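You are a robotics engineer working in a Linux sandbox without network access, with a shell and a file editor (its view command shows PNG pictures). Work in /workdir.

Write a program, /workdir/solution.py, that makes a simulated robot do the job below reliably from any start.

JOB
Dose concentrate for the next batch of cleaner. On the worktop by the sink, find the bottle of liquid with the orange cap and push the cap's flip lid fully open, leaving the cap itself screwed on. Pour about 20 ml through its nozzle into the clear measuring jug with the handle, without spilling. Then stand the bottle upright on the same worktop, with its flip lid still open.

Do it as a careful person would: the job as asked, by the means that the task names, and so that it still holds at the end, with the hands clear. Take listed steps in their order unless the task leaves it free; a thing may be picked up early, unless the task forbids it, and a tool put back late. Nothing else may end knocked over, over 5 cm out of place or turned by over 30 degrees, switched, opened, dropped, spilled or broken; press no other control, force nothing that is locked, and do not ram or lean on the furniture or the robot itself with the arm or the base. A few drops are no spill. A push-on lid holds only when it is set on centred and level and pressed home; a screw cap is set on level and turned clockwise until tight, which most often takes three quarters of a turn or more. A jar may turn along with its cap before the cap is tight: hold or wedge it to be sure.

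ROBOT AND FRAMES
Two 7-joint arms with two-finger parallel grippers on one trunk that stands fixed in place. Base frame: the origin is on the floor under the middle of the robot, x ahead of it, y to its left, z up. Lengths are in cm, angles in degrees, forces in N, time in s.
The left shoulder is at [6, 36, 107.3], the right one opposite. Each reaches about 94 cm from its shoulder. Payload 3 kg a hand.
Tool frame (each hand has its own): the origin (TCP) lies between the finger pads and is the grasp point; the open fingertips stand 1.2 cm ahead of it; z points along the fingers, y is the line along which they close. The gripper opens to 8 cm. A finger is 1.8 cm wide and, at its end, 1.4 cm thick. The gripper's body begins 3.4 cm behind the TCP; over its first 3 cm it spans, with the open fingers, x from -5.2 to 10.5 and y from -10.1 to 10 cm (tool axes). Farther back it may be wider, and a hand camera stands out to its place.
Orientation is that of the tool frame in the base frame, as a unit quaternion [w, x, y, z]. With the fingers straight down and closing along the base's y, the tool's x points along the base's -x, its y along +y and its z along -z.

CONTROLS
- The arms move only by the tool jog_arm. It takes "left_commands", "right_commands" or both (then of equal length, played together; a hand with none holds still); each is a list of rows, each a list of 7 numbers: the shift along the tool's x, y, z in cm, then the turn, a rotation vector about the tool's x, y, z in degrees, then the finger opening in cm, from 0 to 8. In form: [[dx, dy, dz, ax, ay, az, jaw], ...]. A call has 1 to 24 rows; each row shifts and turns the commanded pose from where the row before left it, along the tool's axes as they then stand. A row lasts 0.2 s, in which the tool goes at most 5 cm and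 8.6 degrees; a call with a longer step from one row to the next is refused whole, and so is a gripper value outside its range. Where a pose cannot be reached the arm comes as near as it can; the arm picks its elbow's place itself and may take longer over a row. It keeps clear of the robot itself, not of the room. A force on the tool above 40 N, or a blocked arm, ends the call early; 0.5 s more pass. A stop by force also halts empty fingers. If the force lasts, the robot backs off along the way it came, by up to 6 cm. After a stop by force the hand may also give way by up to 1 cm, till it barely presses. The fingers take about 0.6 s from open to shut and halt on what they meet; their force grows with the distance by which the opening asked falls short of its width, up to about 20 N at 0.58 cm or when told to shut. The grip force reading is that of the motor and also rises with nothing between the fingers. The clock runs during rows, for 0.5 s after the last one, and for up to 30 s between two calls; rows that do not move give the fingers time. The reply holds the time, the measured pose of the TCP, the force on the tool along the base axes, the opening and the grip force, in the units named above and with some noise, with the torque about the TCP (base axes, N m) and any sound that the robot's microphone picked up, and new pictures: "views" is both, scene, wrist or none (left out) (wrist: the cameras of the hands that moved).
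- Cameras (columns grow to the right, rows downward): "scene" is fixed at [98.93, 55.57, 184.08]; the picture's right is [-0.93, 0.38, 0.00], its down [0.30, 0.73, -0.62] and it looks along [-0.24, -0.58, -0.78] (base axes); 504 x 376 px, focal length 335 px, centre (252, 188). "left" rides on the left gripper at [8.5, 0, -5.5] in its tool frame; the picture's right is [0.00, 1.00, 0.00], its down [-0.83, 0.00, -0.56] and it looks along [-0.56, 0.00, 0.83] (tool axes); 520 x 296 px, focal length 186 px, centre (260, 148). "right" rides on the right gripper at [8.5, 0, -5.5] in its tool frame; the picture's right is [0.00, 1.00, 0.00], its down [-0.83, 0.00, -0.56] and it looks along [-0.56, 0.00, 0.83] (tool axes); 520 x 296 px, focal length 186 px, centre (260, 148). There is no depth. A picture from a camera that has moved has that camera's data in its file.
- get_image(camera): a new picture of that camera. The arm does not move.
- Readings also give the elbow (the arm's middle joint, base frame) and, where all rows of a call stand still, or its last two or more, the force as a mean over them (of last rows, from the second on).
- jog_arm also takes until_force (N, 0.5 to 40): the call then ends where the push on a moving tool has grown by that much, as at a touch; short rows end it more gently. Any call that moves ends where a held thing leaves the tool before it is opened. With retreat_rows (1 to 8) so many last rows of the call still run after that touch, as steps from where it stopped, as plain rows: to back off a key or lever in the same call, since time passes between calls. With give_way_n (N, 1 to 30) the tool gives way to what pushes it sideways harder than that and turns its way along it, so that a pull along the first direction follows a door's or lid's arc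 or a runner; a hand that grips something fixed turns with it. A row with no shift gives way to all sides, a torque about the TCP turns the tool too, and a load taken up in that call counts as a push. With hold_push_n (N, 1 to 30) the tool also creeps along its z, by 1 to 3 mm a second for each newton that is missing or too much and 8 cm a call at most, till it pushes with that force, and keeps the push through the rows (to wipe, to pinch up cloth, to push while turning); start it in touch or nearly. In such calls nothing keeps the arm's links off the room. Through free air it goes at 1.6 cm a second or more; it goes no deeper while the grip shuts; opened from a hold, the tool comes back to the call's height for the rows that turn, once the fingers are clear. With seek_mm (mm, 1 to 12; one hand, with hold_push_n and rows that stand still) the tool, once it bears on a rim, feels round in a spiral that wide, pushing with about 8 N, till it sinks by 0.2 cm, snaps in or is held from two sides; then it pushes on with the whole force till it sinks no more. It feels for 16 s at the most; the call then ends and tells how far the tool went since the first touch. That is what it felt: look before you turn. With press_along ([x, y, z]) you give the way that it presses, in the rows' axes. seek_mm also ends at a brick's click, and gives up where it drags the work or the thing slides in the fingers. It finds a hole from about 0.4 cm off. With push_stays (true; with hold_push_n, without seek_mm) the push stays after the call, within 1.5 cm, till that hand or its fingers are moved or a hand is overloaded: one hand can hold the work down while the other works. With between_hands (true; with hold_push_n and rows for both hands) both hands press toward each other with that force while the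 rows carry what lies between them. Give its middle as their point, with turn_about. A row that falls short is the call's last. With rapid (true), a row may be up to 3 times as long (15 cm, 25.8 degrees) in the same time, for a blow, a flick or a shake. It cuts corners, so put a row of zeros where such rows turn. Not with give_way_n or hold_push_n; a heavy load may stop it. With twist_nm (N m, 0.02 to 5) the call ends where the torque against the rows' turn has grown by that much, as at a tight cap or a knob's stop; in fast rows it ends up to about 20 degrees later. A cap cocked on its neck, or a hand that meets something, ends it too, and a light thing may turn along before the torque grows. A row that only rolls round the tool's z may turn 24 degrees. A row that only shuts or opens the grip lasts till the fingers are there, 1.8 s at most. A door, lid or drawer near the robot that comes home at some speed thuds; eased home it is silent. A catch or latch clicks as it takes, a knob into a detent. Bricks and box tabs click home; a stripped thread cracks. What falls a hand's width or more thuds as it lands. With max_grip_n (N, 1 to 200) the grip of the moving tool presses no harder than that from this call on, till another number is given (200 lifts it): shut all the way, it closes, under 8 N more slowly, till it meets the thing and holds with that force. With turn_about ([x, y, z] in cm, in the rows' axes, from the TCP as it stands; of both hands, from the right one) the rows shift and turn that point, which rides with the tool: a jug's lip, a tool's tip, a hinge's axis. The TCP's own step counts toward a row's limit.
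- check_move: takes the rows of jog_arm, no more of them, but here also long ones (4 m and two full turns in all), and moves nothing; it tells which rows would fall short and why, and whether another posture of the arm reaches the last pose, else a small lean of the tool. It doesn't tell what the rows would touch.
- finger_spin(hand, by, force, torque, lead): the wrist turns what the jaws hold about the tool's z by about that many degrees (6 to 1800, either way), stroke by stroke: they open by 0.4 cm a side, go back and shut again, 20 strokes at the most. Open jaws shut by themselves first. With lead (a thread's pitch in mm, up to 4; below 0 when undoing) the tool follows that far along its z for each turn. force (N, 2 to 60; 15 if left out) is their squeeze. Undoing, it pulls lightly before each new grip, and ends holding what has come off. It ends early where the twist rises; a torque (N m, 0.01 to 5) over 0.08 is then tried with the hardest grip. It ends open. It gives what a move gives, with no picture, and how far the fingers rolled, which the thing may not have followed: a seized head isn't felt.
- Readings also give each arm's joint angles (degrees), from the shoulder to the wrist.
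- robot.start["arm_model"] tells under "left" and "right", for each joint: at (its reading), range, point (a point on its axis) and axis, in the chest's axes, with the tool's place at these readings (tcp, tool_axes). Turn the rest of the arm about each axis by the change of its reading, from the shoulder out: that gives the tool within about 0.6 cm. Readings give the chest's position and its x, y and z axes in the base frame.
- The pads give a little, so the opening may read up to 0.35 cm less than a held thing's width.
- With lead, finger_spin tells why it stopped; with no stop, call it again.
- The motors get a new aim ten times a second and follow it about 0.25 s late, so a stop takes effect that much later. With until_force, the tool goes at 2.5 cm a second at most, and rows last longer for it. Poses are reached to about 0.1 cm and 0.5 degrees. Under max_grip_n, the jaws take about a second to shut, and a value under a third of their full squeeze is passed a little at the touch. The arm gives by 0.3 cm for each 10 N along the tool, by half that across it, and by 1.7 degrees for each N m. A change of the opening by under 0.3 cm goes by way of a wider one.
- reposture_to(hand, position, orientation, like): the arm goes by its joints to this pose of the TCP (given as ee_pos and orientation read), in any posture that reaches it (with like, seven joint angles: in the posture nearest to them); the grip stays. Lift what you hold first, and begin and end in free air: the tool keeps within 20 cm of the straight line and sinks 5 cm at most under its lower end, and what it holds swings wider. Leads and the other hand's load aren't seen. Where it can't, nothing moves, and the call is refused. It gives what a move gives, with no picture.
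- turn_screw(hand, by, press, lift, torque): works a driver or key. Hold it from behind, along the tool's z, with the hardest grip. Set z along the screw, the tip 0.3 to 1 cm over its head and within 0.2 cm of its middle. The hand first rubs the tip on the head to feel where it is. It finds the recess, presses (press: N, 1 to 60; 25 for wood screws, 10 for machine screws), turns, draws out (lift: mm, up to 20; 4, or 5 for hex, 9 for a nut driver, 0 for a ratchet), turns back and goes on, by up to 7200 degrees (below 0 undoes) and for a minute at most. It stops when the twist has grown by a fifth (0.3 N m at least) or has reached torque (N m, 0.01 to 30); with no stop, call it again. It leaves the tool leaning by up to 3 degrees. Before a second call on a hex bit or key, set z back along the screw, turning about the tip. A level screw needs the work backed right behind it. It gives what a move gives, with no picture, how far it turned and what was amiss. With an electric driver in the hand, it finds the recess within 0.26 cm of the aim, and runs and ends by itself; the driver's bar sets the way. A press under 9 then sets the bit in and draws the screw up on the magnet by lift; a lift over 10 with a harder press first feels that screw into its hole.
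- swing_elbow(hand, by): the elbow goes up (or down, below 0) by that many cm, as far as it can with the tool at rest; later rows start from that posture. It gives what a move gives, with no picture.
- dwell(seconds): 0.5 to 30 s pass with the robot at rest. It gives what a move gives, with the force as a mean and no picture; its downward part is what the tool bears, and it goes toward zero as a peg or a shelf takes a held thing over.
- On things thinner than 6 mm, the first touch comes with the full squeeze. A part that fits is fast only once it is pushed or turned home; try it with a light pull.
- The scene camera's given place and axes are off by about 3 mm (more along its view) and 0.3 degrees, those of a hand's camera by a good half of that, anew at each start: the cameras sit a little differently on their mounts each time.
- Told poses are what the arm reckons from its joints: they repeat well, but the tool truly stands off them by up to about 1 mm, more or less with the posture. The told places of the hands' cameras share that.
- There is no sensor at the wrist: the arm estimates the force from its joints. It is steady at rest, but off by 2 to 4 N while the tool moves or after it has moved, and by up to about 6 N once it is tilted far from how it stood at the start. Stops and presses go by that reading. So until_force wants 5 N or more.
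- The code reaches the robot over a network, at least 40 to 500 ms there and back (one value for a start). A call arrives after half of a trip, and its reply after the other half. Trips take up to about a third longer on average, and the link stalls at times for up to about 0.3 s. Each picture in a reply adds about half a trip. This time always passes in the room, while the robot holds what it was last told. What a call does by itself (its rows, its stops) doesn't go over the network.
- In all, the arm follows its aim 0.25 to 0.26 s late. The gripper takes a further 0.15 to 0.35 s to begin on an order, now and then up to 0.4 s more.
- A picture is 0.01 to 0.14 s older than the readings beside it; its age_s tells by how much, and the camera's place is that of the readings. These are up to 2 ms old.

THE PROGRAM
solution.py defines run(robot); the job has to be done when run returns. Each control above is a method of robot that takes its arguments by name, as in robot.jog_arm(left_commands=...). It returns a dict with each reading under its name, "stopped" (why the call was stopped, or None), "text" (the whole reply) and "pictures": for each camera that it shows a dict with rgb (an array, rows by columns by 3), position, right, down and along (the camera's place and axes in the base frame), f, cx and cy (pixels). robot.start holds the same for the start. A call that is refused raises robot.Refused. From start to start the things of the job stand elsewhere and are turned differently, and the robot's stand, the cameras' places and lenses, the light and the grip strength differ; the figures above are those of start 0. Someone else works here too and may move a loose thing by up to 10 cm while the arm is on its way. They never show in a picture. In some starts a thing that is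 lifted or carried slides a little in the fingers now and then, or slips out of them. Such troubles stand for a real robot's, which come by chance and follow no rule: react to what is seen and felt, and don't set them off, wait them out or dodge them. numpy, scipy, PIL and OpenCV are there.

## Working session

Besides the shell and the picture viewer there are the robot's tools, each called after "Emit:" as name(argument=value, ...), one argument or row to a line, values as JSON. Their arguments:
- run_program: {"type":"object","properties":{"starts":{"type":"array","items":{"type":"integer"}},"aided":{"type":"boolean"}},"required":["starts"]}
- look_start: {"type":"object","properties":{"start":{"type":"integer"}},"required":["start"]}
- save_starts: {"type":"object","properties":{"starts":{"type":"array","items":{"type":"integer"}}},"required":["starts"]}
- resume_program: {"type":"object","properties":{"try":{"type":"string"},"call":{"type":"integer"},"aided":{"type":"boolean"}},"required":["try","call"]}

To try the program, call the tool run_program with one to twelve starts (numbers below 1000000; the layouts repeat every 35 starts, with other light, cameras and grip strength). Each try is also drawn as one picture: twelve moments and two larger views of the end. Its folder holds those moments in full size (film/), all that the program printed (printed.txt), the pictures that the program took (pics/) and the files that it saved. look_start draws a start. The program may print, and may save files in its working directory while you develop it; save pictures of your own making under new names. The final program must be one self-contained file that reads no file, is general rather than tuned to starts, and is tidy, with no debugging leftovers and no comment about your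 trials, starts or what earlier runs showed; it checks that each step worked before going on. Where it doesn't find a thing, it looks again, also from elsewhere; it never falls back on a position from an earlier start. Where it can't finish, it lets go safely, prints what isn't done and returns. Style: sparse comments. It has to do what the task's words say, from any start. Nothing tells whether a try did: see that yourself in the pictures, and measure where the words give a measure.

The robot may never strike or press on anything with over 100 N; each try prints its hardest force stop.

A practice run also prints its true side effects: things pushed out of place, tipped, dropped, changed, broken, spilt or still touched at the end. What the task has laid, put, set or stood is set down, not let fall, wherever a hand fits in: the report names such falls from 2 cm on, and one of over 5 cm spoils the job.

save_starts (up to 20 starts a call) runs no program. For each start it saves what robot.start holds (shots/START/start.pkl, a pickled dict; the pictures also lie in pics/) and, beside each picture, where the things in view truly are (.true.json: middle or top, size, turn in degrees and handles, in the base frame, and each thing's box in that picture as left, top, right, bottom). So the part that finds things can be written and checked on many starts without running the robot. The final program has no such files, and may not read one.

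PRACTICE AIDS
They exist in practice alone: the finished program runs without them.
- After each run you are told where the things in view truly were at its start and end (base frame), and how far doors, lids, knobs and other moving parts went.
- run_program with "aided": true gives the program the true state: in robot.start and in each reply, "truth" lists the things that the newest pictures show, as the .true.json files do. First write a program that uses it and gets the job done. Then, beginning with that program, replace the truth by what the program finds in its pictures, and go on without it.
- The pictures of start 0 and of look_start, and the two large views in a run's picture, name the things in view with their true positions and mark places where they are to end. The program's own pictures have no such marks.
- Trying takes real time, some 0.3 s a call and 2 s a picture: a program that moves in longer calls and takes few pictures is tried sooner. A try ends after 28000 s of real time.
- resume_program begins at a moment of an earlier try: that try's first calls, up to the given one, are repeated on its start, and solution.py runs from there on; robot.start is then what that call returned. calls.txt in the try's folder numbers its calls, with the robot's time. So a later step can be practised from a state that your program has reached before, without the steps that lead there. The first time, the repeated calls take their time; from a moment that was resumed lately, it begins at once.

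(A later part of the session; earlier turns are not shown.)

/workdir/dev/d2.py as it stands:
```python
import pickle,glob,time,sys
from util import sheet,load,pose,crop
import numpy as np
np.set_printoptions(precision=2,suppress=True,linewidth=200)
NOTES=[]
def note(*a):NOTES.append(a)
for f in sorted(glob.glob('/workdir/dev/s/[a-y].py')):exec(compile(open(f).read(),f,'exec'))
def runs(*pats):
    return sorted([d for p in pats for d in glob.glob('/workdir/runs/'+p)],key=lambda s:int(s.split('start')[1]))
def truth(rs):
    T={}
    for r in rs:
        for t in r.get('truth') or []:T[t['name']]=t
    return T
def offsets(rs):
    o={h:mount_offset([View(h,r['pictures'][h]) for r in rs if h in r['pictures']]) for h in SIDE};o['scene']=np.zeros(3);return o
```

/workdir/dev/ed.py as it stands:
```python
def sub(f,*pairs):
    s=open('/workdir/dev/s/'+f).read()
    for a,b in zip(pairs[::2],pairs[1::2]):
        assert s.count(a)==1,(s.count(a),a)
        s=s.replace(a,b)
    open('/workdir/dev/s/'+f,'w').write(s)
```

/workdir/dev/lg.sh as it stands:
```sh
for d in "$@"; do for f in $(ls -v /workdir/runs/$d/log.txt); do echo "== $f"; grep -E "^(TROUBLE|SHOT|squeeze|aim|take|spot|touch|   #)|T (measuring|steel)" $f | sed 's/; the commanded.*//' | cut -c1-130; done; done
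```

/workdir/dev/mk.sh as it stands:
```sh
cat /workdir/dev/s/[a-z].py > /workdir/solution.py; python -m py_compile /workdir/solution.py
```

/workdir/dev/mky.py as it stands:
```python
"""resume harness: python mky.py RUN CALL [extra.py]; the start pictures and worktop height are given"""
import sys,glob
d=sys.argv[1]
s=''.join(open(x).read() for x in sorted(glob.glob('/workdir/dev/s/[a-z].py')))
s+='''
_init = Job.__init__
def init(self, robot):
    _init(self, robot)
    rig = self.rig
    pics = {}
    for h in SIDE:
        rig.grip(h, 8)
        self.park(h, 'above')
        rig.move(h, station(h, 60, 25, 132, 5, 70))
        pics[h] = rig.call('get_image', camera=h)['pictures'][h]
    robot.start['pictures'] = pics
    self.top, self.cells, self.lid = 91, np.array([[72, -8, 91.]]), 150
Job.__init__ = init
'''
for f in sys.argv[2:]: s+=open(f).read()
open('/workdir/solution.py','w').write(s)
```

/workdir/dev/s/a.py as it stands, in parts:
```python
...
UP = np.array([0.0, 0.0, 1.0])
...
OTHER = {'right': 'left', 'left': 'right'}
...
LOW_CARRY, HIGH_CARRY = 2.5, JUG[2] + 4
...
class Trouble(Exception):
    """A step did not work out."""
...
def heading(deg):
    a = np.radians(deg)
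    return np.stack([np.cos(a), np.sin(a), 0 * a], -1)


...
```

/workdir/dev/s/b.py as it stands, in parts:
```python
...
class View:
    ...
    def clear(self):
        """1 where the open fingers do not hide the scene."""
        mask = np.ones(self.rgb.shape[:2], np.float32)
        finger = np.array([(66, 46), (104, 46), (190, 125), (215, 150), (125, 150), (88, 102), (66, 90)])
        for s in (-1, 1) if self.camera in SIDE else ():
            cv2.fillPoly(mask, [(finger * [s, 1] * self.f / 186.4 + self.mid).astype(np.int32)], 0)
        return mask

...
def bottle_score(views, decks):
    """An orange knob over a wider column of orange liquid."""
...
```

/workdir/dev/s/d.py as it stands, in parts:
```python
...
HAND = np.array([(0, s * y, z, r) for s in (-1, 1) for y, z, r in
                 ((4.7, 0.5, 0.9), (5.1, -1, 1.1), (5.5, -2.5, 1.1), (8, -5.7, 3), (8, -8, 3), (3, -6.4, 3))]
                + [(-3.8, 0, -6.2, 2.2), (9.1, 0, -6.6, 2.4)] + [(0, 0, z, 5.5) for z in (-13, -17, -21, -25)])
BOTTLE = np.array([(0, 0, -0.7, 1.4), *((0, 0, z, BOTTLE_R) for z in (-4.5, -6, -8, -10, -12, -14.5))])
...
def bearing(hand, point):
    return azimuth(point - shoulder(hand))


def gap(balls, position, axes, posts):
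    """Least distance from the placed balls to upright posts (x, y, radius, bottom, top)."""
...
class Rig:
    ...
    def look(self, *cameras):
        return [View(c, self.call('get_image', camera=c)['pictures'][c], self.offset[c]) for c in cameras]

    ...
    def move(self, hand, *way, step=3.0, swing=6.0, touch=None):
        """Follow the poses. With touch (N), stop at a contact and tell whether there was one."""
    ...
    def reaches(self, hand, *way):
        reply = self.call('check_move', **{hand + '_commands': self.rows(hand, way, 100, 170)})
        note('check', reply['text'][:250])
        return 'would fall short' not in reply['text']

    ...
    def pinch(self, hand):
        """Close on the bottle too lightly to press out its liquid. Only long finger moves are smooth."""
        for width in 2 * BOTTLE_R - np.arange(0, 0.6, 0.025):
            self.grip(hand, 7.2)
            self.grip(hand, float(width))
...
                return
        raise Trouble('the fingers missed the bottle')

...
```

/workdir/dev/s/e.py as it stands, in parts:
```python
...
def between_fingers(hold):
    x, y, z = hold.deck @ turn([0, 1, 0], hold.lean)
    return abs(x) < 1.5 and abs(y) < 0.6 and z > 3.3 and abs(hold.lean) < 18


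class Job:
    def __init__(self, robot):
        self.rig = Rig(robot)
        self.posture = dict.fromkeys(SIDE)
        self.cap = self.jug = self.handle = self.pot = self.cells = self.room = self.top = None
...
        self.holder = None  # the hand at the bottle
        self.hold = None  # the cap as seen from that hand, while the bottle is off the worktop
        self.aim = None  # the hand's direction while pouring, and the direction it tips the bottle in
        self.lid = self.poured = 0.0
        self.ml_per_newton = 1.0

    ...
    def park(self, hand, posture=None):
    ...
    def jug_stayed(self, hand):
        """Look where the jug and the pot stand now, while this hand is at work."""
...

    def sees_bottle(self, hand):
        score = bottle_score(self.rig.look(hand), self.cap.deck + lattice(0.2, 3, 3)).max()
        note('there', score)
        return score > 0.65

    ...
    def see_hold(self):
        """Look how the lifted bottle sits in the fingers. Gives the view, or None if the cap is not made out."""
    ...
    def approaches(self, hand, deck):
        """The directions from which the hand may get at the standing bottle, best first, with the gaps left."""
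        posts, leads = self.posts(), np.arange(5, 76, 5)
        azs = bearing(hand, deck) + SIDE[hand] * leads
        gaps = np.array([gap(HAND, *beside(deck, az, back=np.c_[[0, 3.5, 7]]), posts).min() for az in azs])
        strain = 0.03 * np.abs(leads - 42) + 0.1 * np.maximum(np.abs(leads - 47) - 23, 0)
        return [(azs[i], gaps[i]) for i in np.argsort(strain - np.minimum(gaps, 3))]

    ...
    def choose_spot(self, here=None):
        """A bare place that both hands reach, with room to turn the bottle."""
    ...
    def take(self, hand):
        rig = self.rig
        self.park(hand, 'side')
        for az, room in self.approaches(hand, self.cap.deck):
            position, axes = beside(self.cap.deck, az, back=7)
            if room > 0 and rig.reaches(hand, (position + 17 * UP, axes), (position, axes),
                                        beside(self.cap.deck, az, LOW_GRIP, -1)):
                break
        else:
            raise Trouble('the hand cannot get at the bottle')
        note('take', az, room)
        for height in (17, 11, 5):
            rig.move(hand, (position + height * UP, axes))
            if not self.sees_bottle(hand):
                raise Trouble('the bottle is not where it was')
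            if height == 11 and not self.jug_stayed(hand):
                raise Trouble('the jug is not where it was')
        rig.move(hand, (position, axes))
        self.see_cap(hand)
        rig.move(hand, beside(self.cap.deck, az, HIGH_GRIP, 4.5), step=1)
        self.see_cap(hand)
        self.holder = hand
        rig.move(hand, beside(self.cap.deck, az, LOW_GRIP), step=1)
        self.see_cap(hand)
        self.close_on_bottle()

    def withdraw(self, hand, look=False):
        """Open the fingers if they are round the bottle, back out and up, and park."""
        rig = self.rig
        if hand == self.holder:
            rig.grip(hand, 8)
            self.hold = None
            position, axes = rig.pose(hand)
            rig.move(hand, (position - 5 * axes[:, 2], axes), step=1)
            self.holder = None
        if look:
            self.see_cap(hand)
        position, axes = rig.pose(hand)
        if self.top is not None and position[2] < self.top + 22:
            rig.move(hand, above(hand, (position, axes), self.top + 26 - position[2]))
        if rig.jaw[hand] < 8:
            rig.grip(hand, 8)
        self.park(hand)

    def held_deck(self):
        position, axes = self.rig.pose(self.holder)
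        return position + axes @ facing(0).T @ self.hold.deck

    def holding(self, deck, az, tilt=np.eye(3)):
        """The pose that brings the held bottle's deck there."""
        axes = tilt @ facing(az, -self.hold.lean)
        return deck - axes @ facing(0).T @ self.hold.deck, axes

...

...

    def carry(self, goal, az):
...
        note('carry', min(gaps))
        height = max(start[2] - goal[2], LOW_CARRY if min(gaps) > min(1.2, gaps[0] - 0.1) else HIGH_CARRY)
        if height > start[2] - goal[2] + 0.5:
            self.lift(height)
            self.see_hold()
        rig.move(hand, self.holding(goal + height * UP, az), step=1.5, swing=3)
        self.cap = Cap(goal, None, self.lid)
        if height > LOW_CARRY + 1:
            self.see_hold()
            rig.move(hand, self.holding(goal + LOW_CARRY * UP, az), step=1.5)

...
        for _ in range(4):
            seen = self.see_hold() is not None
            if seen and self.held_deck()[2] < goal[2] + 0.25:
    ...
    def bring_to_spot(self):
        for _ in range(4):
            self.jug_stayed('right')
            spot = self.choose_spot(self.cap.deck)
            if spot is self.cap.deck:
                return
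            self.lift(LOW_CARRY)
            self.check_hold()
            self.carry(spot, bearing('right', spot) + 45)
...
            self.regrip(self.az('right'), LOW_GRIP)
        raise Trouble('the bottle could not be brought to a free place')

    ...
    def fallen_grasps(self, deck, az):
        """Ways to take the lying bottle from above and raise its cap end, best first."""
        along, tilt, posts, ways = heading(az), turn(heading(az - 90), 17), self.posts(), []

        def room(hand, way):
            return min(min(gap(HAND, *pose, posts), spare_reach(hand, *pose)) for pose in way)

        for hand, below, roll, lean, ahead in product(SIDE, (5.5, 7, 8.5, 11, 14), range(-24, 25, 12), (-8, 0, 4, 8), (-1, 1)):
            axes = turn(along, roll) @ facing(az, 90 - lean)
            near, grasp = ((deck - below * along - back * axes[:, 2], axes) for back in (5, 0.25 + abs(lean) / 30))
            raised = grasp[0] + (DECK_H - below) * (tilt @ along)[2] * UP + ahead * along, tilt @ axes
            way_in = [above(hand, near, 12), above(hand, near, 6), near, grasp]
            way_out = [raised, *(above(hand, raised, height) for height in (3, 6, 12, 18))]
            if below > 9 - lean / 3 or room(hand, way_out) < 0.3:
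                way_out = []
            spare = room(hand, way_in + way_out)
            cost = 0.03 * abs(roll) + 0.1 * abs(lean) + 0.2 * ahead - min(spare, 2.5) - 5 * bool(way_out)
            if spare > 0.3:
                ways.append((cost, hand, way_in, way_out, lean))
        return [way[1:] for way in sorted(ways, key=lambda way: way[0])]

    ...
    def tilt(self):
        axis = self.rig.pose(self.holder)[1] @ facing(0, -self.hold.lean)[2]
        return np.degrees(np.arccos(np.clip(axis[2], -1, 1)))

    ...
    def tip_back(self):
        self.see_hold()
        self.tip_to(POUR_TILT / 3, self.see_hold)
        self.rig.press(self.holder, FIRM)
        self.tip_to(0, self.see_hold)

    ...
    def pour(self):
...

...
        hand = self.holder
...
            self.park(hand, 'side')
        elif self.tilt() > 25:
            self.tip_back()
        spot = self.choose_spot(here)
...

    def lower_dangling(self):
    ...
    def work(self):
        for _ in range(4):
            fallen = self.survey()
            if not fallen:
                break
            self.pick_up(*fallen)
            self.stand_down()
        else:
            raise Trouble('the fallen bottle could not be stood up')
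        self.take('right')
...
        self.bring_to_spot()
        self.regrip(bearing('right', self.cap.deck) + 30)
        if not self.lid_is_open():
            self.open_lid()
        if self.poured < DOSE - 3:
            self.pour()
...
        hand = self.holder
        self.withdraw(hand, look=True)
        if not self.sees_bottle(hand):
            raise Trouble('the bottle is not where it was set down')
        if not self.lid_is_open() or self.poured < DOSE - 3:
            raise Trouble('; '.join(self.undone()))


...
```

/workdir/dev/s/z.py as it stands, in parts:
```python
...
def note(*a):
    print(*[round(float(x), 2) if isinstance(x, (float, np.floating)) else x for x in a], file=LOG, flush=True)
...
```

```bash
cd /workdir/dev; cat > e1.py <<'EOF'
from ed import sub
sub('d.py', "if self.now[hand + '_grip_force'] > 2.6:", "if self.now[hand + '_grip_force'] > 3.7:",
    "np.arange(0, 0.6, 0.03)", "np.arange(0, 0.6, 0.025)")
sub('e.py', "z > 4.5 and abs(hold.lean) < 18", "z > 3.3 and abs(hold.lean) < 18",
    "(5, 7, 8.5, 11, 14)", "(5.5, 7, 8.5, 11, 14)",
    """        self.holder = None  # the hand at the bottle
""", """        self.home = None  # where the bottle was first taken
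        self.holder = None  # the hand at the bottle
""",
'''    def carry(self, goal, az):
        """Take the lifted bottle to this place, over the jug if need be, and set it down."""
        rig, hand, posts, start = self.rig, self.holder, self.posts(), self.held_deck()
        way = zip(np.linspace(start, np.append(goal[:2], start[2]), 20), np.linspace(self.az(hand), az, 20))
        gaps = [min(gap(HAND, *self.holding(deck, a), posts), gap(BOTTLE, deck, np.eye(3), posts)) for deck, a in way]
        note('carry', min(gaps))
''', '''    def gaps_to(self, goal, az):
        posts, start = self.posts(), self.held_deck()
        way = zip(np.linspace(start, np.append(goal[:2], start[2]), 20), np.linspace(self.az(self.holder), az, 20))
        return [min(gap(HAND, *self.holding(deck, a), posts), gap(BOTTLE, deck, np.eye(3), posts)) for deck, a in way]

    def carry(self, goal, az):
        """Take the lifted bottle to just above this place, over the jug if need be."""
        rig, hand, start, gaps = self.rig, self.holder, self.held_deck(), self.gaps_to(goal, az)
        note('carry', min(gaps))
''',
'''            rig.move(hand, self.holding(goal + LOW_CARRY * UP, az), step=1.5)
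        for _ in range(4):
''', '''            rig.move(hand, self.holding(goal + LOW_CARRY * UP, az), step=1.5)

    def set_down(self):
        rig, hand, goal, az = self.rig, self.holder, self.cap.deck, self.az(self.holder)
        for _ in range(4):
''',
'''            self.carry(spot, bearing('right', spot) + 45)
''', '''            self.carry(spot, bearing('right', spot) + 45)
            self.set_down()
''',
'''    def stand_bottle(self, here):
        if self.posture[self.holder] is None:
            self.park(self.holder, 'side')
        elif self.tilt() > 25:
            self.tip_back()
        spot = self.choose_spot(here)
        self.carry(spot, self.approaches(self.holder, spot)[0][0])
''', '''    def stand_bottle(self, here, home=None):
        """Set the bottle down on a free place, or at its home if the way there is clear."""
        hand = self.holder
        if self.posture[hand] is None:
            self.park(hand, 'side')
        elif self.tilt() > 25:
            self.tip_back()
        spot = self.choose_spot(here)
        self.carry(spot, self.approaches(hand, spot)[0][0])
        if home is not None and self.see_hold() and self.jug_stayed(hand):
            az, room = self.approaches(hand, home)[0]
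            note('home', home, room, min(self.gaps_to(home, az)))
            if min(room, *self.gaps_to(home, az)) > 1 and self.rig.reaches(hand, self.holding(home + heading(az), az)):
                self.carry(home, az)
        self.set_down()
''',
'''        self.take('right')
        self.bring_to_spot()
''', '''        self.take('right')
        if self.home is None:
            self.home = self.cap.deck
        self.bring_to_spot()
''',
'''            self.pour()
            self.stand_bottle(self.cap.deck)
''', '''            self.pour()
            self.stand_bottle(self.cap.deck, self.home)
''')
EOF
python e1.py; sh mk.sh; cat ed.py; grep -n "stand_bottle\|set_down\|self.carry" s/e.py
```

```text
def sub(f,*pairs):
    s=open('/workdir/dev/s/'+f).read()
    for a,b in zip(pairs[::2],pairs[1::2]):
        assert s.count(a)==1,(s.count(a),a)
        s=s.replace(a,b)
    open('/workdir/dev/s/'+f,'w').write(s)
271:    def set_down(self):
291:            self.carry(spot, bearing('right', spot) + 45)
292:            self.set_down()
392:        self.stand_bottle(None)
567:    def stand_bottle(self, here, home=None):
575:        self.carry(spot, self.approaches(hand, spot)[0][0])
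580:                self.carry(home, az)
581:        self.set_down()
598:            self.stand_bottle(self.cap.deck)
627:            self.stand_bottle(self.cap.deck, self.home)
```

Emit:
run_program(
  starts=[1,5,10,12,14,15],
  aided=true,
)

```text
start 1: the program ran to its end; ended at 351 s after 232 calls; force stops 0; side effects: none; picture: runs/035_start1/film.png
truly, at the start (base frame, cm): flip lid of the concentrate bottle middle [76.1, -14.8, 107.3], turned to -0.0 degrees (shut 0.0, open 150.0); concentrate bottle middle [76.1, -14.8, 98.8], turned -33.0 degrees; measuring jug middle [76.2, 10.5, 98.2], turned -16.0 degrees; right sink unit worktop top [90.8, -9.2, 91.0], turned -90.0 degrees; orange cap middle [76.1, -14.8, 106.3], turned -33.0 degrees; batch pad middle [77.0, -26.0, 91.4], turned -90.0 degrees
truly, at the end (base frame, cm): flip lid of the concentrate bottle middle [76.8, -18.6, 107.0], turned to 150.0 degrees (shut 0.0, open 150.0); concentrate bottle middle [76.3, -16.0, 98.8], turned -169.0 degrees; measuring jug middle [76.2, 10.5, 98.2], turned -16.0 degrees; right sink unit worktop top [90.8, -9.2, 91.0], turned -90.0 degrees; orange cap middle [76.3, -16.0, 106.3], turned -169.0 degrees; batch pad middle [77.0, -26.0, 91.4], turned -90.0 degrees
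truly, parts that move: flip lid of the concentrate bottle turns from 0 (shut) to 150 (open) degrees: -0 at the start, -0 to 150 on the way, 150 at the end; flip lid of the empty stock bottle turns from 0 (shut) to 150 (open) degrees: -0 at the start, -0 to -0 on the way, -0 at the end; top right sink unit drawer slides from 0 (shut) to 475 (open) mm: 0 at the start, 0 to 0 on the way, 0 at the end; second right sink unit drawer slides from 0 (shut) to 475 (open) mm: 0 at the start, 0 to 0 on the way, 0 at the end
Done: 19.9 ml poured, and the bottle stands with its lid at 151 degrees.

start 5: the program ran to its end; ended at 381 s after 187 calls; force stops 0; side effects: none; picture: runs/035_start5/film.png
truly, at the start (base frame, cm): flip lid of the concentrate bottle middle [75.6, -16.1, 107.3], turned to -0.0 degrees (shut 0.0, open 150.0); concentrate bottle middle [75.6, -16.1, 98.8], turned 163.0 degrees; measuring jug middle [78.4, -0.3, 98.2], turned 10.0 degrees; right sink unit worktop top [85.8, -14.2, 91.0], turned -90.0 degrees; orange cap middle [75.6, -16.1, 106.3], turned 163.0 degrees; black spray head middle [86.6, -68.0, 117.3], turned -90.0 degrees
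truly, at the end (base frame, cm): flip lid of the concentrate bottle middle [76.1, -18.7, 107.0], turned to 150.0 degrees (shut 0.0, open 150.0); concentrate bottle middle [75.6, -16.1, 98.8], turned -169.0 degrees; measuring jug middle [87.5, -1.6, 98.2], turned 11.0 degrees; right sink unit worktop top [85.8, -14.2, 91.0], turned -90.0 degrees; orange cap middle [75.6, -16.1, 106.3], turned -169.0 degrees; batch pad middle [72.0, -31.0, 91.4], turned -90.0 degrees; stirring paddle middle [88.3, -17.0, 100.1], turned 0.0 degrees; steel pot middle [88.3, -15.0, 96.5], turned 0.0 degrees
truly, parts that move: flip lid of the concentrate bottle turns from 0 (shut) to 150 (open) degrees: -0 at the start, -0 to 150 on the way, 150 at the end; flip lid of the empty stock bottle turns from 0 (shut) to 150 (open) degrees: -0 at the start, -0 to -0 on the way, -0 at the end; tap spout turns from 0 (shut) to 60 (open) degrees: 0 at the start, 0 to 0 on the way, 0 at the end; top right sink unit drawer slides from 0 (shut) to 475 (open) mm: 0 at the start, 0 to 0 on the way, 0 at the end
Done: 20.5 ml poured, and the bottle stands with its lid at 150 degrees.

start 10: the program ran to its end; ended at 368 s after 240 calls; force stops 0; side effects: none; picture: runs/035_start10/film.png
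truly, at the start (base frame, cm): flip lid of the concentrate bottle middle [76.0, -19.4, 107.3], turned to -0.0 degrees (shut 0.0, open 150.0); concentrate bottle middle [76.0, -19.4, 98.8], turned 155.0 degrees; measuring jug middle [74.1, 13.2, 98.2], turned -2.0 degrees; right sink unit worktop top [90.8, -14.2, 91.0], turned -90.0 degrees; orange cap middle [76.0, -19.4, 106.3], turned 155.0 degrees
truly, at the end (base frame, cm): flip lid of the concentrate bottle middle [67.9, -2.7, 107.0], turned to 150.0 degrees (shut 0.0, open 150.0); concentrate bottle middle [66.4, -0.6, 98.8], turned -144.0 degrees; measuring jug middle [74.1, 13.2, 98.2], turned -1.0 degrees; right sink unit worktop top [90.8, -14.2, 91.0], turned -90.0 degrees; orange cap middle [66.4, -0.6, 106.3], turned -144.0 degrees; batch pad middle [77.0, -31.0, 91.4], turned -90.0 degrees; stirring paddle middle [91.9, -17.0, 100.1], turned 0.0 degrees
truly, parts that move: flip lid of the concentrate bottle turns from 0 (shut) to 150 (open) degrees: -0 at the start, -0 to 150 on the way, 150 at the end; flip lid of the empty stock bottle turns from 0 (shut) to 150 (open) degrees: -0 at the start, -0 to -0 on the way, -0 at the end; top right sink unit drawer slides from 0 (shut) to 475 (open) mm: 0 at the start, 0 to 0 on the way, 0 at the end; second right sink unit drawer slides from 0 (shut) to 475 (open) mm: 0 at the start, 0 to 0 on the way, 0 at the end
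Trouble: the bottle is not where it was set down.
Done: 20.2 ml poured, and the bottle stands with its lid at 151 degrees.

start 12: the program ran to its end; ended at 398 s after 244 calls; force stops 0; side effects: none; picture: runs/035_start12/film.png
truly, at the start (base frame, cm): flip lid of the concentrate bottle middle [74.3, -5.6, 107.3], turned to -0.0 degrees (shut 0.0, open 150.0); concentrate bottle middle [74.3, -5.6, 98.8], turned 22.0 degrees; measuring jug middle [83.1, 24.5, 98.2], turned -4.0 degrees; right sink unit worktop top [85.8, -4.2, 91.0], turned -90.0 degrees; orange cap middle [74.3, -5.6, 106.3], turned 22.0 degrees
truly, at the end (base frame, cm): flip lid of the concentrate bottle middle [75.4, -3.3, 107.0], turned to 150.0 degrees (shut 0.0, open 150.0); concentrate bottle middle [74.2, -5.7, 98.8], turned -27.0 degrees; measuring jug middle [83.1, 24.5, 98.2], turned -4.0 degrees; right sink unit worktop top [85.8, -4.2, 91.0], turned -90.0 degrees; orange cap middle [74.2, -5.7, 106.3], turned -27.0 degrees; batch pad middle [72.0, -21.0, 91.4], turned -90.0 degrees
truly, parts that move: flip lid of the concentrate bottle turns from 0 (shut) to 150 (open) degrees: -0 at the start, -0 to 150 on the way, 150 at the end; flip lid of the empty stock bottle turns from 0 (shut) to 150 (open) degrees: -0 at the start, -0 to -0 on the way, -0 at the end; top right sink unit drawer slides from 0 (shut) to 475 (open) mm: 0 at the start, 0 to 0 on the way, 0 at the end; second right sink unit drawer slides from 0 (shut) to 475 (open) mm: 0 at the start, 0 to 0 on the way, 0 at the end; tap spout turns from 0 (shut) to 60 (open) degrees: 0 at the start, 0 to 0 on the way, 0 at the end; tap lever turns from 0 (shut) to 40 (open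) degrees: 0 at the start, 0 to 0 on the way, 0 at the end
Done: 19.7 ml poured, and the bottle stands with its lid at 150 degrees.

start 14: the program ran to its end; ended at 279 s after 176 calls; force stops 0; side effects: none; picture: runs/035_start14/film.png
truly, at the start (base frame, cm): flip lid of the concentrate bottle middle [71.1, -13.4, 107.3], turned to -0.0 degrees (shut 0.0, open 150.0); concentrate bottle middle [71.1, -13.4, 98.8], turned 165.0 degrees; measuring jug middle [65.4, 0.8, 98.2], turned 173.0 degrees; right sink unit worktop top [85.8, -14.2, 91.0], turned -90.0 degrees; orange cap middle [71.1, -13.4, 106.3], turned 165.0 degrees; batch pad middle [72.0, -31.0, 91.4], turned -90.0 degrees
truly, at the end (base frame, cm): flip lid of the concentrate bottle middle [72.1, -15.9, 107.0], turned to 150.0 degrees (shut 0.0, open 150.0); concentrate bottle middle [71.1, -13.5, 98.8], turned -158.0 degrees; measuring jug middle [65.4, 0.8, 98.2], turned 173.0 degrees; right sink unit worktop top [85.8, -14.2, 91.0], turned -90.0 degrees; orange cap middle [71.1, -13.5, 106.3], turned -158.0 degrees; batch pad middle [72.0, -31.0, 91.4], turned -90.0 degrees; stirring paddle middle [91.0, -13.8, 100.1], turned 0.0 degrees
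truly, parts that move: flip lid of the concentrate bottle turns from 0 (shut) to 150 (open) degrees: -0 at the start, -0 to 150 on the way, 150 at the end; flip lid of the empty stock bottle turns from 0 (shut) to 150 (open) degrees: -0 at the start, -0 to -0 on the way, -0 at the end
Done: 19.1 ml poured, and the bottle stands with its lid at 150 degrees.

start 15: the program ran to its end; ended at 464 s after 262 calls; force stops 0; side effects: none; picture: runs/035_start15/film.png
truly, at the start (base frame, cm): flip lid of the concentrate bottle middle [80.6, -8.0, 107.3], turned to -0.0 degrees (shut 0.0, open 150.0); concentrate bottle middle [80.6, -8.0, 98.8], turned -89.0 degrees; measuring jug middle [82.1, 10.6, 98.2], turned -7.0 degrees; right sink unit worktop top [85.8, -4.2, 91.0], turned -90.0 degrees; orange cap middle [80.6, -8.0, 106.3], turned -89.0 degrees; batch pad middle [72.0, -21.0, 91.4], turned -90.0 degrees
truly, at the end (base frame, cm): flip lid of the concentrate bottle middle [65.3, 2.0, 107.0], turned to 150.0 degrees (shut 0.0, open 150.0); concentrate bottle middle [63.9, -0.2, 98.8], turned -32.0 degrees; measuring jug middle [82.1, 10.6, 98.2], turned -7.0 degrees; right sink unit worktop top [85.8, -4.2, 91.0], turned -90.0 degrees; orange cap middle [63.9, -0.2, 106.3], turned -32.0 degrees; batch pad middle [72.0, -21.0, 91.4], turned -90.0 degrees
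truly, parts that move: flip lid of the concentrate bottle turns from 0 (shut) to 150 (open) degrees: -0 at the start, -0 to 150 on the way, 150 at the end; black spray button slides from 0 (shut) to 5 (open) mm: -0 at the start, -0 to -0 on the way, -0 at the end; top right sink unit drawer slides from 0 (shut) to 475 (open) mm: 0 at the start, 0 to 0 on the way, 0 at the end; flip lid of the empty stock bottle turns from 0 (shut) to 150 (open) degrees: -0 at the start, -0 to -0 on the way, -0 at the end; second right sink unit drawer slides from 0 (shut) to 475 (open) mm: 0 at the start, 0 to 0 on the way, 0 at the end; tap spout turns from 0 (shut) to 60 (open) degrees: 0 at the start, 0 to 0 on the way, 0 at the end; tap lever turns from 0 (shut) to 40 (open) degrees: 0 at the start, 0 to 0 on the way, 0 at the end
Done: 20.8 ml poured, and the bottle stands with its lid at 150 degrees.
```

```bash
cd /workdir/dev; for f in $(ls -v ../runs/035*/log.txt); do echo "== $f"; grep -E "^(TROUBLE|SHOT|home|spot|there|pickup|pinch|   #)" $f | sed 's/; the commanded.*//' | cut -c1-110; done
```

```text
== ../runs/035_start1/log.txt
there 1.24
there 1.27
there 1.32
spot [ 67.11   0.39 106.83] 3.26 right
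   # stopped in row 18 (right hand): the force on the tool changed by as much as was asked
spot [ 67.15   0.35 106.81] 3.28 right
SHOT 13.72 213.92 227.68 13.76
SHOT 6.24 227.68 233.8 19.88
spot [ 65.52  -0.04 106.87] 4.23 right
home [ 76.12 -14.77 106.83] 8.5 5.45
there 0.94
== ../runs/035_start5/log.txt
there 1.24
there 1.24
there 1.32
spot [ 62.72  -7.16 106.76] 3.56 right
spot [ 62.83  -7.22 106.76] 3.53 right
   # stopped in row 14 (left hand): the force on the tool changed by as much as was asked
SHOT 13.33 215.15 228.45 13.3
SHOT 6.7 228.91 236.09 20.48
spot [ 62.65  -7.79 106.82] 7.75 right
home [ 75.57 -16.08 106.76] 3.82 2.61
there 0.91
== ../runs/035_start10/log.txt
there 1.26
there 1.29
there 1.33
spot [ 66.14  -0.44 106.74] 5.82 right
   # stopped in row 18 (right hand): the force on the tool changed by as much as was asked
spot [ 66.02  -0.54 106.74] 5.94 right
SHOT 16.27 215.29 231.81 16.51
SHOT 3.49 231.66 235.33 20.18
spot [ 65.93  -0.54 106.8 ] 5.95 right
home [ 76.05 -19.48 106.74] 7.22 6.26
there 0.2
TROUBLE the bottle is not where it was set down
there 1.16
there 1.17
there 1.22
spot [ 66.32  -0.46 106.77] 5.82 right
spot [ 66.37  -0.67 106.76] 6.04 right
there 1.06
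== ../runs/035_start12/log.txt
there 1.26
there 1.29
there 1.34
spot [ 62.41   0.36 106.75] 8.79 left
spot [ 62.41   0.31 106.78] 8.76 left
there 1.15
there 1.22
there 1.23
SHOT 12.74 214.11 228.9 14.79
SHOT 5.21 229.21 234.12 19.7
spot [ 61.91   0.32 106.7 ] 8.96 left
home [ 74.27  -5.63 106.75] 4.55 4.98
there 1.04
== ../runs/035_start14/log.txt
there 1.26
there 1.28
there 1.34
spot [ 62.19 -10.48 106.74] 2.94 right
spot [ 62.27 -10.53 106.72] 2.95 right
SHOT 15.29 213.92 228.9 14.99
SHOT 5.01 228.75 232.88 19.12
spot [ 62.39 -10.56 106.77] 2.93 right
home [ 71.12 -13.5  106.74] 4.51 2.85
there 1.14
== ../runs/035_start15/log.txt
there 1.28
there 1.3
there 1.33
spot [ 62.68   0.07 106.68] 3.17 left
spot [ 62.72  -0.01 106.69] 3.15 left
there 1.2
there 1.26
there 1.33
SHOT 10.39 214.23 224.8 10.57
SHOT 9.43 224.49 234.76 20.84
spot [ 63.96  -0.07 106.62] 3.36 left
home [ 80.65  -8.01 106.68] -1.26 -1.24
   # stopped in row 18 (left hand): the force on the tool changed by as much as was asked
there 1.22
```

View /workdir/runs/035_start10/film.png

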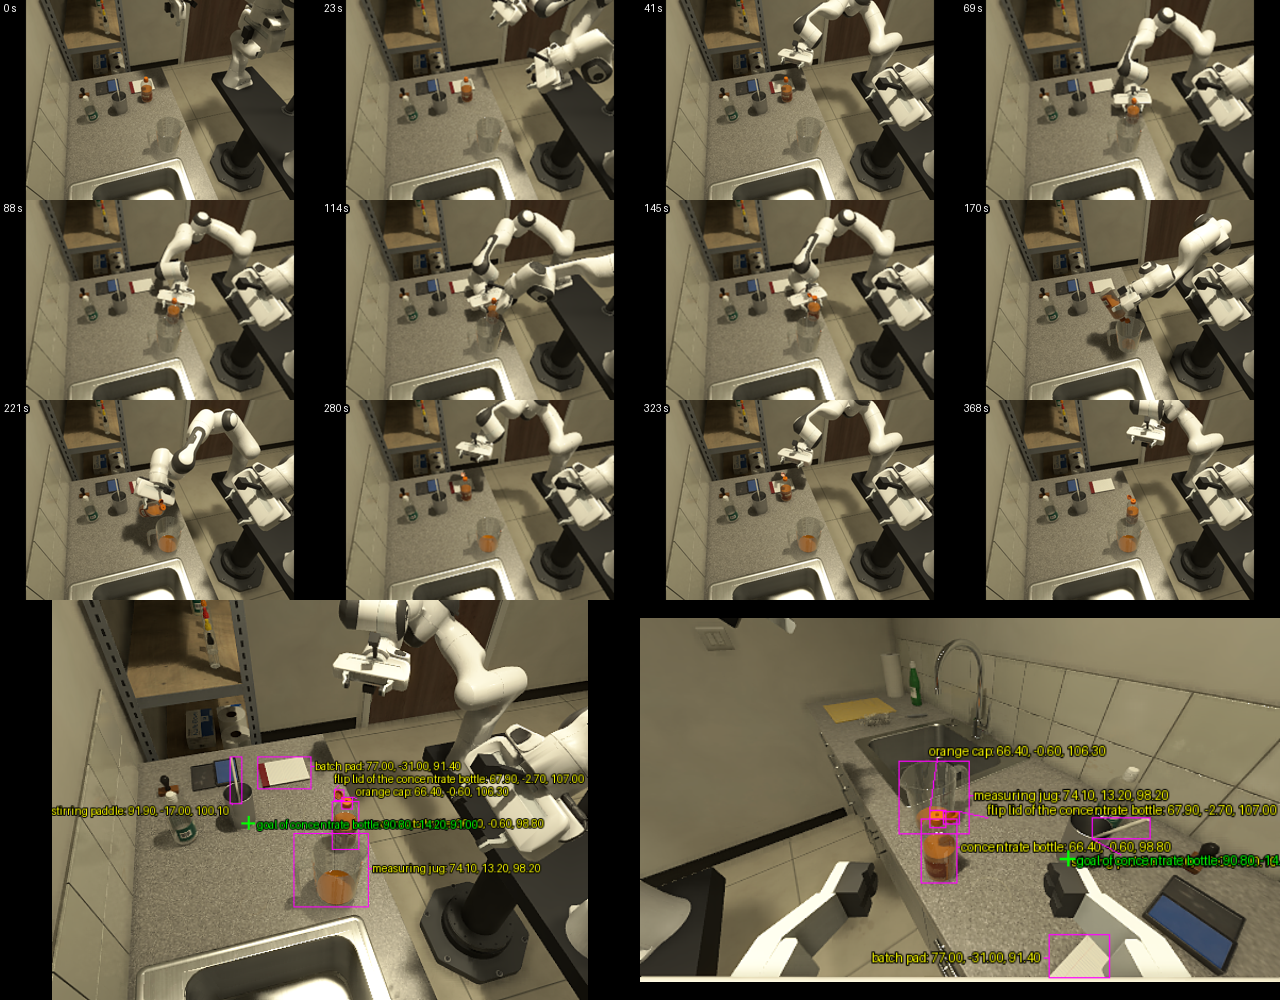

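```bash
cd /workdir/dev; grep -n -A32 "^home" ../runs/035_start1/log.txt | cut -c1-150; grep -B4 "^there 0.2" ../runs/035_start10/log.txt | cut -c1-120; cat v.py
```

```text
307:home [ 76.12 -14.77 106.83] 8.5 5.45
308-check every row is in reach
309-carry 5.45
310-  > 223 337.9 jog_ r [ 76.  -14.9 101.6] q [-52  78  85 106  70   8  30] el 113 F [-2.7, 4.2, -0.4] w 6.17
311-   T orange cap [76.1, -14.7, 108.8] tab 104.0 tilt 0
312-cap [  0.08  -0.03   7.8   47.2  150.26  -0.6 ] 922.25 0.24 False
313-  > 225 342.7 jog_ r [ 76.  -14.9  99. ] q [-52  80  84 106  70   9  27] el 112 F [-2.4, 2.6, 4.6] w 6.17
314-   T orange cap [76.1, -14.7, 106.3] tab 104.0 tilt 0
315-cap [  0.08  -0.03   7.8   47.13 150.16  -0.65] 918.43 0.23 False
316-  > 227 345.4 jog_ r [ 76.  -14.9  99. ] q [-52  81  84 106  70   9  27] el 111 F [-3.1, 4.1, 3.1] w 7.96
317-   T orange cap [76.5, -15.5, 106.3] tab 112.0 tilt 0
318-  > 228 346.9 jog_ r [ 73.2 -19.2  98.9] q [-60  79  84 113  70  11  27] el 113 F [-1.8, 4.2, 2.3] w 7.96
319-   T orange cap [76.3, -16.0, 106.3] tab 101.0 tilt 0
320-cap [ 76.24 -15.98 106.83 101.15 150.59   0.  ] 245.06 0.17 False
321-  > 230 349.4 jog_ r [ 73.3 -19.1 116.8] q [-64  58  94 113  71  13  50] el 125 F [-3.0, 6.6, 2.3] w 7.96
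322-  > 231 350.9 jog_ r [ 56.  -22.  123.9] q [-100   56  126  141   76    6   62] el 129 F [-1.1, 2.2, 2.9] w 7.96
323-there 0.94
   T orange cap [76.3, -20.4, 106.3] tab 104.0 tilt 0
cap [ 76.27 -20.56 106.75 104.02 150.11   0.  ] 270.56 0.12 False
  > 174 279.7 jog_ r [ 72.8 -23.8 116.9] q [-71  58  95 115  73  13  48] el 125 F [0.1, 0.8, -0.7] w 8.01
  > 175 281.3 jog_ r [ 55.9 -21.9 123.9] q [-100   56  126  141   78    6   59] el 129 F [0.2, -0.2, -0.1] w 8.01
there 0.2
from d2 import *
d=sys.argv[1];ims=[]
for a in sys.argv[2:]:
    r=pickle.load(open(f'/workdir/runs/{d}/r{int(a):03d}.pkl','rb'))
    for p in r['pictures'].values():ims.append(cv2.resize(p['rgb'],None,fx=1.5,fy=1.5,interpolation=cv2.INTER_CUBIC))
sheet(ims,2,'/workdir/pics/v.png')
```

```bash
cd /workdir/dev; cat > rel.py <<'EOF'
import sys,glob,re,numpy as np
for f in sorted(glob.glob(f'/workdir/runs/{sys.argv[1]}/log.txt')):
    w={'r':8,'l':8};cap=None;pend=None;out=[]
    for l in open(f):
        m=re.match(r'  > (\d+) (\S+) \S+ (\w) .* F (\[.*\]) w (\S+)',l)
        if m:
            nw=float(m[5]); pend=None
            if nw>7.8 and 5.5<w[m[3]]<6.5: pend=(m[1],cap); out.append([m[1],0])
            w[m[3]]=nw
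        m=re.match(r'   T orange cap (\[.*\])',l)
        if m:
            cap=np.array(eval(m[1]))
            if pend: out[-1][1]=round(float(np.linalg.norm(cap-pend[1])),1)
    print(f.split('/')[3],' '.join(f'{a}:{b}' for a,b in out))
EOF
python rel.py '035*'; python rel.py '021*'; python v.py 035_start1 226 229; python v.py 035_start10 171 173 176
```

```text
035_start1 44:0.3 51:0.0 59:0 67:0 75:0.1 83:0.9 91:0 99:0 108:0 116:0 132:0 141:0.8 227:0.9
035_start10 44:0.1 51:0 59:0 67:0 83:0 92:0 171:0.9 223:0.1 230:0 235:0
035_start12 44:0.1 51:0.1 57:0 65:0.1 73:0 81:0.1 89:0 105:0.1 114:0 122:0 130:0 239:0.1
035_start14 44:0.0 51:0 59:0.1 67:0.1 83:0.1 92:0.1 171:0
035_start15 44:0.1 51:0 59:0.1 67:0.1 75:0 81:0 89:0 97:0 105:0 113:0 119:0.1 136:0.6 145:0 153:0 161:0.1 257:0
035_start5 44:0.1 51:0.9 59:0.8 67:0.1 83:0.1 92:0 182:0.1
021_start1 44:0.1 51:0.1 59:0.9 67:0.8 73:0.1 81:0.1 89:0.9 97:0.1 105:0.1 113:0.1 133:0
021_start10 44:0.1 51:0 59:0 67:0 87:0
021_start12 44:0 51:0.9 57:0 65:0.1 73:0 81:0 89:0 109:0.1 117:0.0 125:0
021_start2 44:0 51:0 59:0 65:0 73:0 81:0 89:0 98:0 106:0 126:0 134:0 142:0 150:0 213:0
021_start5 44:0 51:0 59:0 67:0 87:0 137:0 143:0 217:2.0 259:0 264:0.0
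021_start7 44:0 51:0 59:0 67:0 87:0 170:0Traceback (most recent call last):
  File "/workdir/dev/v.py", line 4, in <module>
    r=pickle.load(open(f'/workdir/runs/{d}/r{int(a):03d}.pkl','rb'))
                  ~~~~^^^^^^^^^^^^^^^^^^^^^^^^^^^^^^^^^^^^^^^^^^^^^
FileNotFoundError: [Errno 2] No such file or directory: '/workdir/runs/035_start10/r171.pkl'
```

View /workdir/pics/v.png

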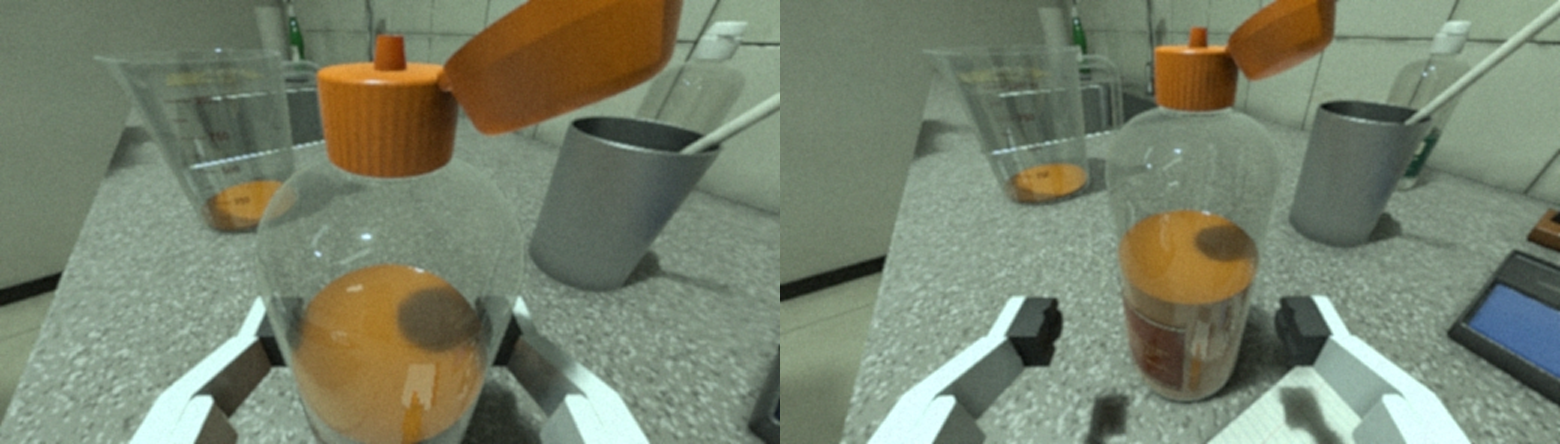

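```bash
cd /workdir/dev; python v.py 035_start10 173 176
```

```text
(no output)
```

View /workdir/pics/v.png

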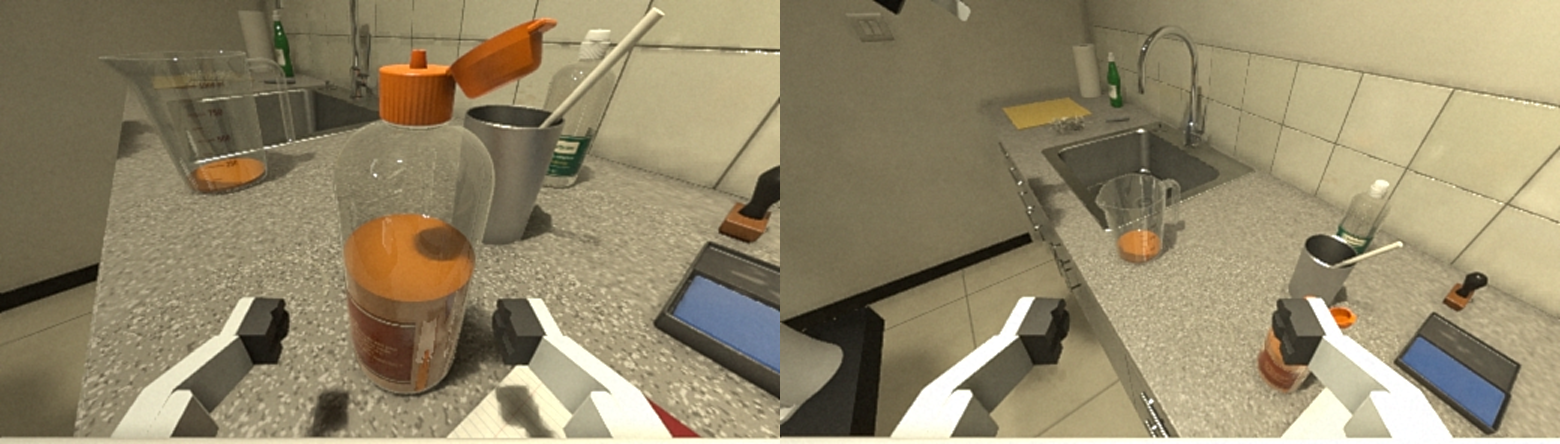

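```bash
cd /workdir/dev; cat > e1.py <<'EOF'
from ed import sub
sub('e.py', """        if not self.sees_bottle(hand):
            raise Trouble('the bottle is not where it was set down')""", """        if not any(self.sees_bottle(camera) for camera in (hand, OTHER[hand], 'scene')):
            raise Trouble('the bottle is not where it was set down')""",
"""    def sees_bottle(self, hand):
        score = bottle_score(self.rig.look(hand),""", """    def sees_bottle(self, camera):
        score = bottle_score(self.rig.look(camera),""",
"""            rig.move(hand, (position - 5 * axes[:, 2], axes), step=1)""", """            rig.move(hand, (position - 5 * axes[:, 2], axes), step=0.5)""")
EOF
python e1.py; python mky.py 021_start1
```

```text
(no output)
```

Emit:
resume_program(
  try="021_start1",
  call=148,
  aided=true,
)

```text
start 1: the program ran to its end; ended at 546 s after 215 calls; force stops 0; side effects: none; picture: runs/036_start1/film.png
truly, at the start (base frame, cm): flip lid of the concentrate bottle middle [76.1, -14.8, 107.3], turned to -0.0 degrees (shut 0.0, open 150.0); concentrate bottle middle [76.1, -14.8, 98.8], turned -33.0 degrees; measuring jug middle [76.2, 10.5, 98.2], turned -16.0 degrees; right sink unit worktop top [90.8, -9.2, 91.0], turned -90.0 degrees; orange cap middle [76.1, -14.8, 106.3], turned -33.0 degrees; batch pad middle [77.0, -26.0, 91.4], turned -90.0 degrees
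truly, at the end (base frame, cm): flip lid of the concentrate bottle middle [67.8, -12.3, 107.0], turned to 150.0 degrees (shut 0.0, open 150.0); concentrate bottle middle [66.8, -9.8, 98.8], turned -157.0 degrees; measuring jug middle [76.2, 10.6, 98.2], turned -16.0 degrees; right sink unit worktop top [90.8, -9.2, 91.0], turned -90.0 degrees; orange cap middle [66.8, -9.8, 106.3], turned -157.0 degrees; batch pad middle [77.0, -26.0, 91.4], turned -90.0 degrees
truly, parts that move: flip lid of the concentrate bottle turns from 0 (shut) to 150 (open) degrees: -0 at the start, -0 to 150 on the way, 150 at the end; flip lid of the empty stock bottle turns from 0 (shut) to 150 (open) degrees: -0 at the start, -0 to -0 on the way, -0 at the end; top right sink unit drawer slides from 0 (shut) to 475 (open) mm: 0 at the start, 0 to 0 on the way, 0 at the end; second right sink unit drawer slides from 0 (shut) to 475 (open) mm: 0 at the start, 0 to 0 on the way, 0 at the end
Done: 20.5 ml poured, and the bottle stands with its lid at 151 degrees.
```

```bash
cd /workdir/dev; cat > lg.sh <<'EOF'
for d in "$@"; do for f in $(ls -v /workdir/runs/$d/log.txt); do echo "== $f"; grep -E "^(TROUBLE|SHOT|home|pickup|pinch|raised|   #)" $f | grep -v "changed by as much" | sed 's/; the commanded.*//' | cut -c1-120; done; done
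EOF
sh lg.sh '036*'; sh mk.sh
```

```text
== /workdir/runs/036_start1/log.txt
pickup right [79.97 -1.17 94.55] [ 0.16  0.38 -0.91] 4 37.62 0
pickup right [78.06 -5.7  94.43] [ 0.21  0.35 -0.91] 0 54.4 9
pinch 5.6 6.12 6.25
raised 72.79 Cap(deck=array([ 0.59, -0.01,  4.87]), tab=np.float64(106.23096853904383), lid=np.float64(151.8984037737981
SHOT 14.11 214.54 235.02 20.48
home [ 66.78  -9.82 106.82] 15.54 13.45
```

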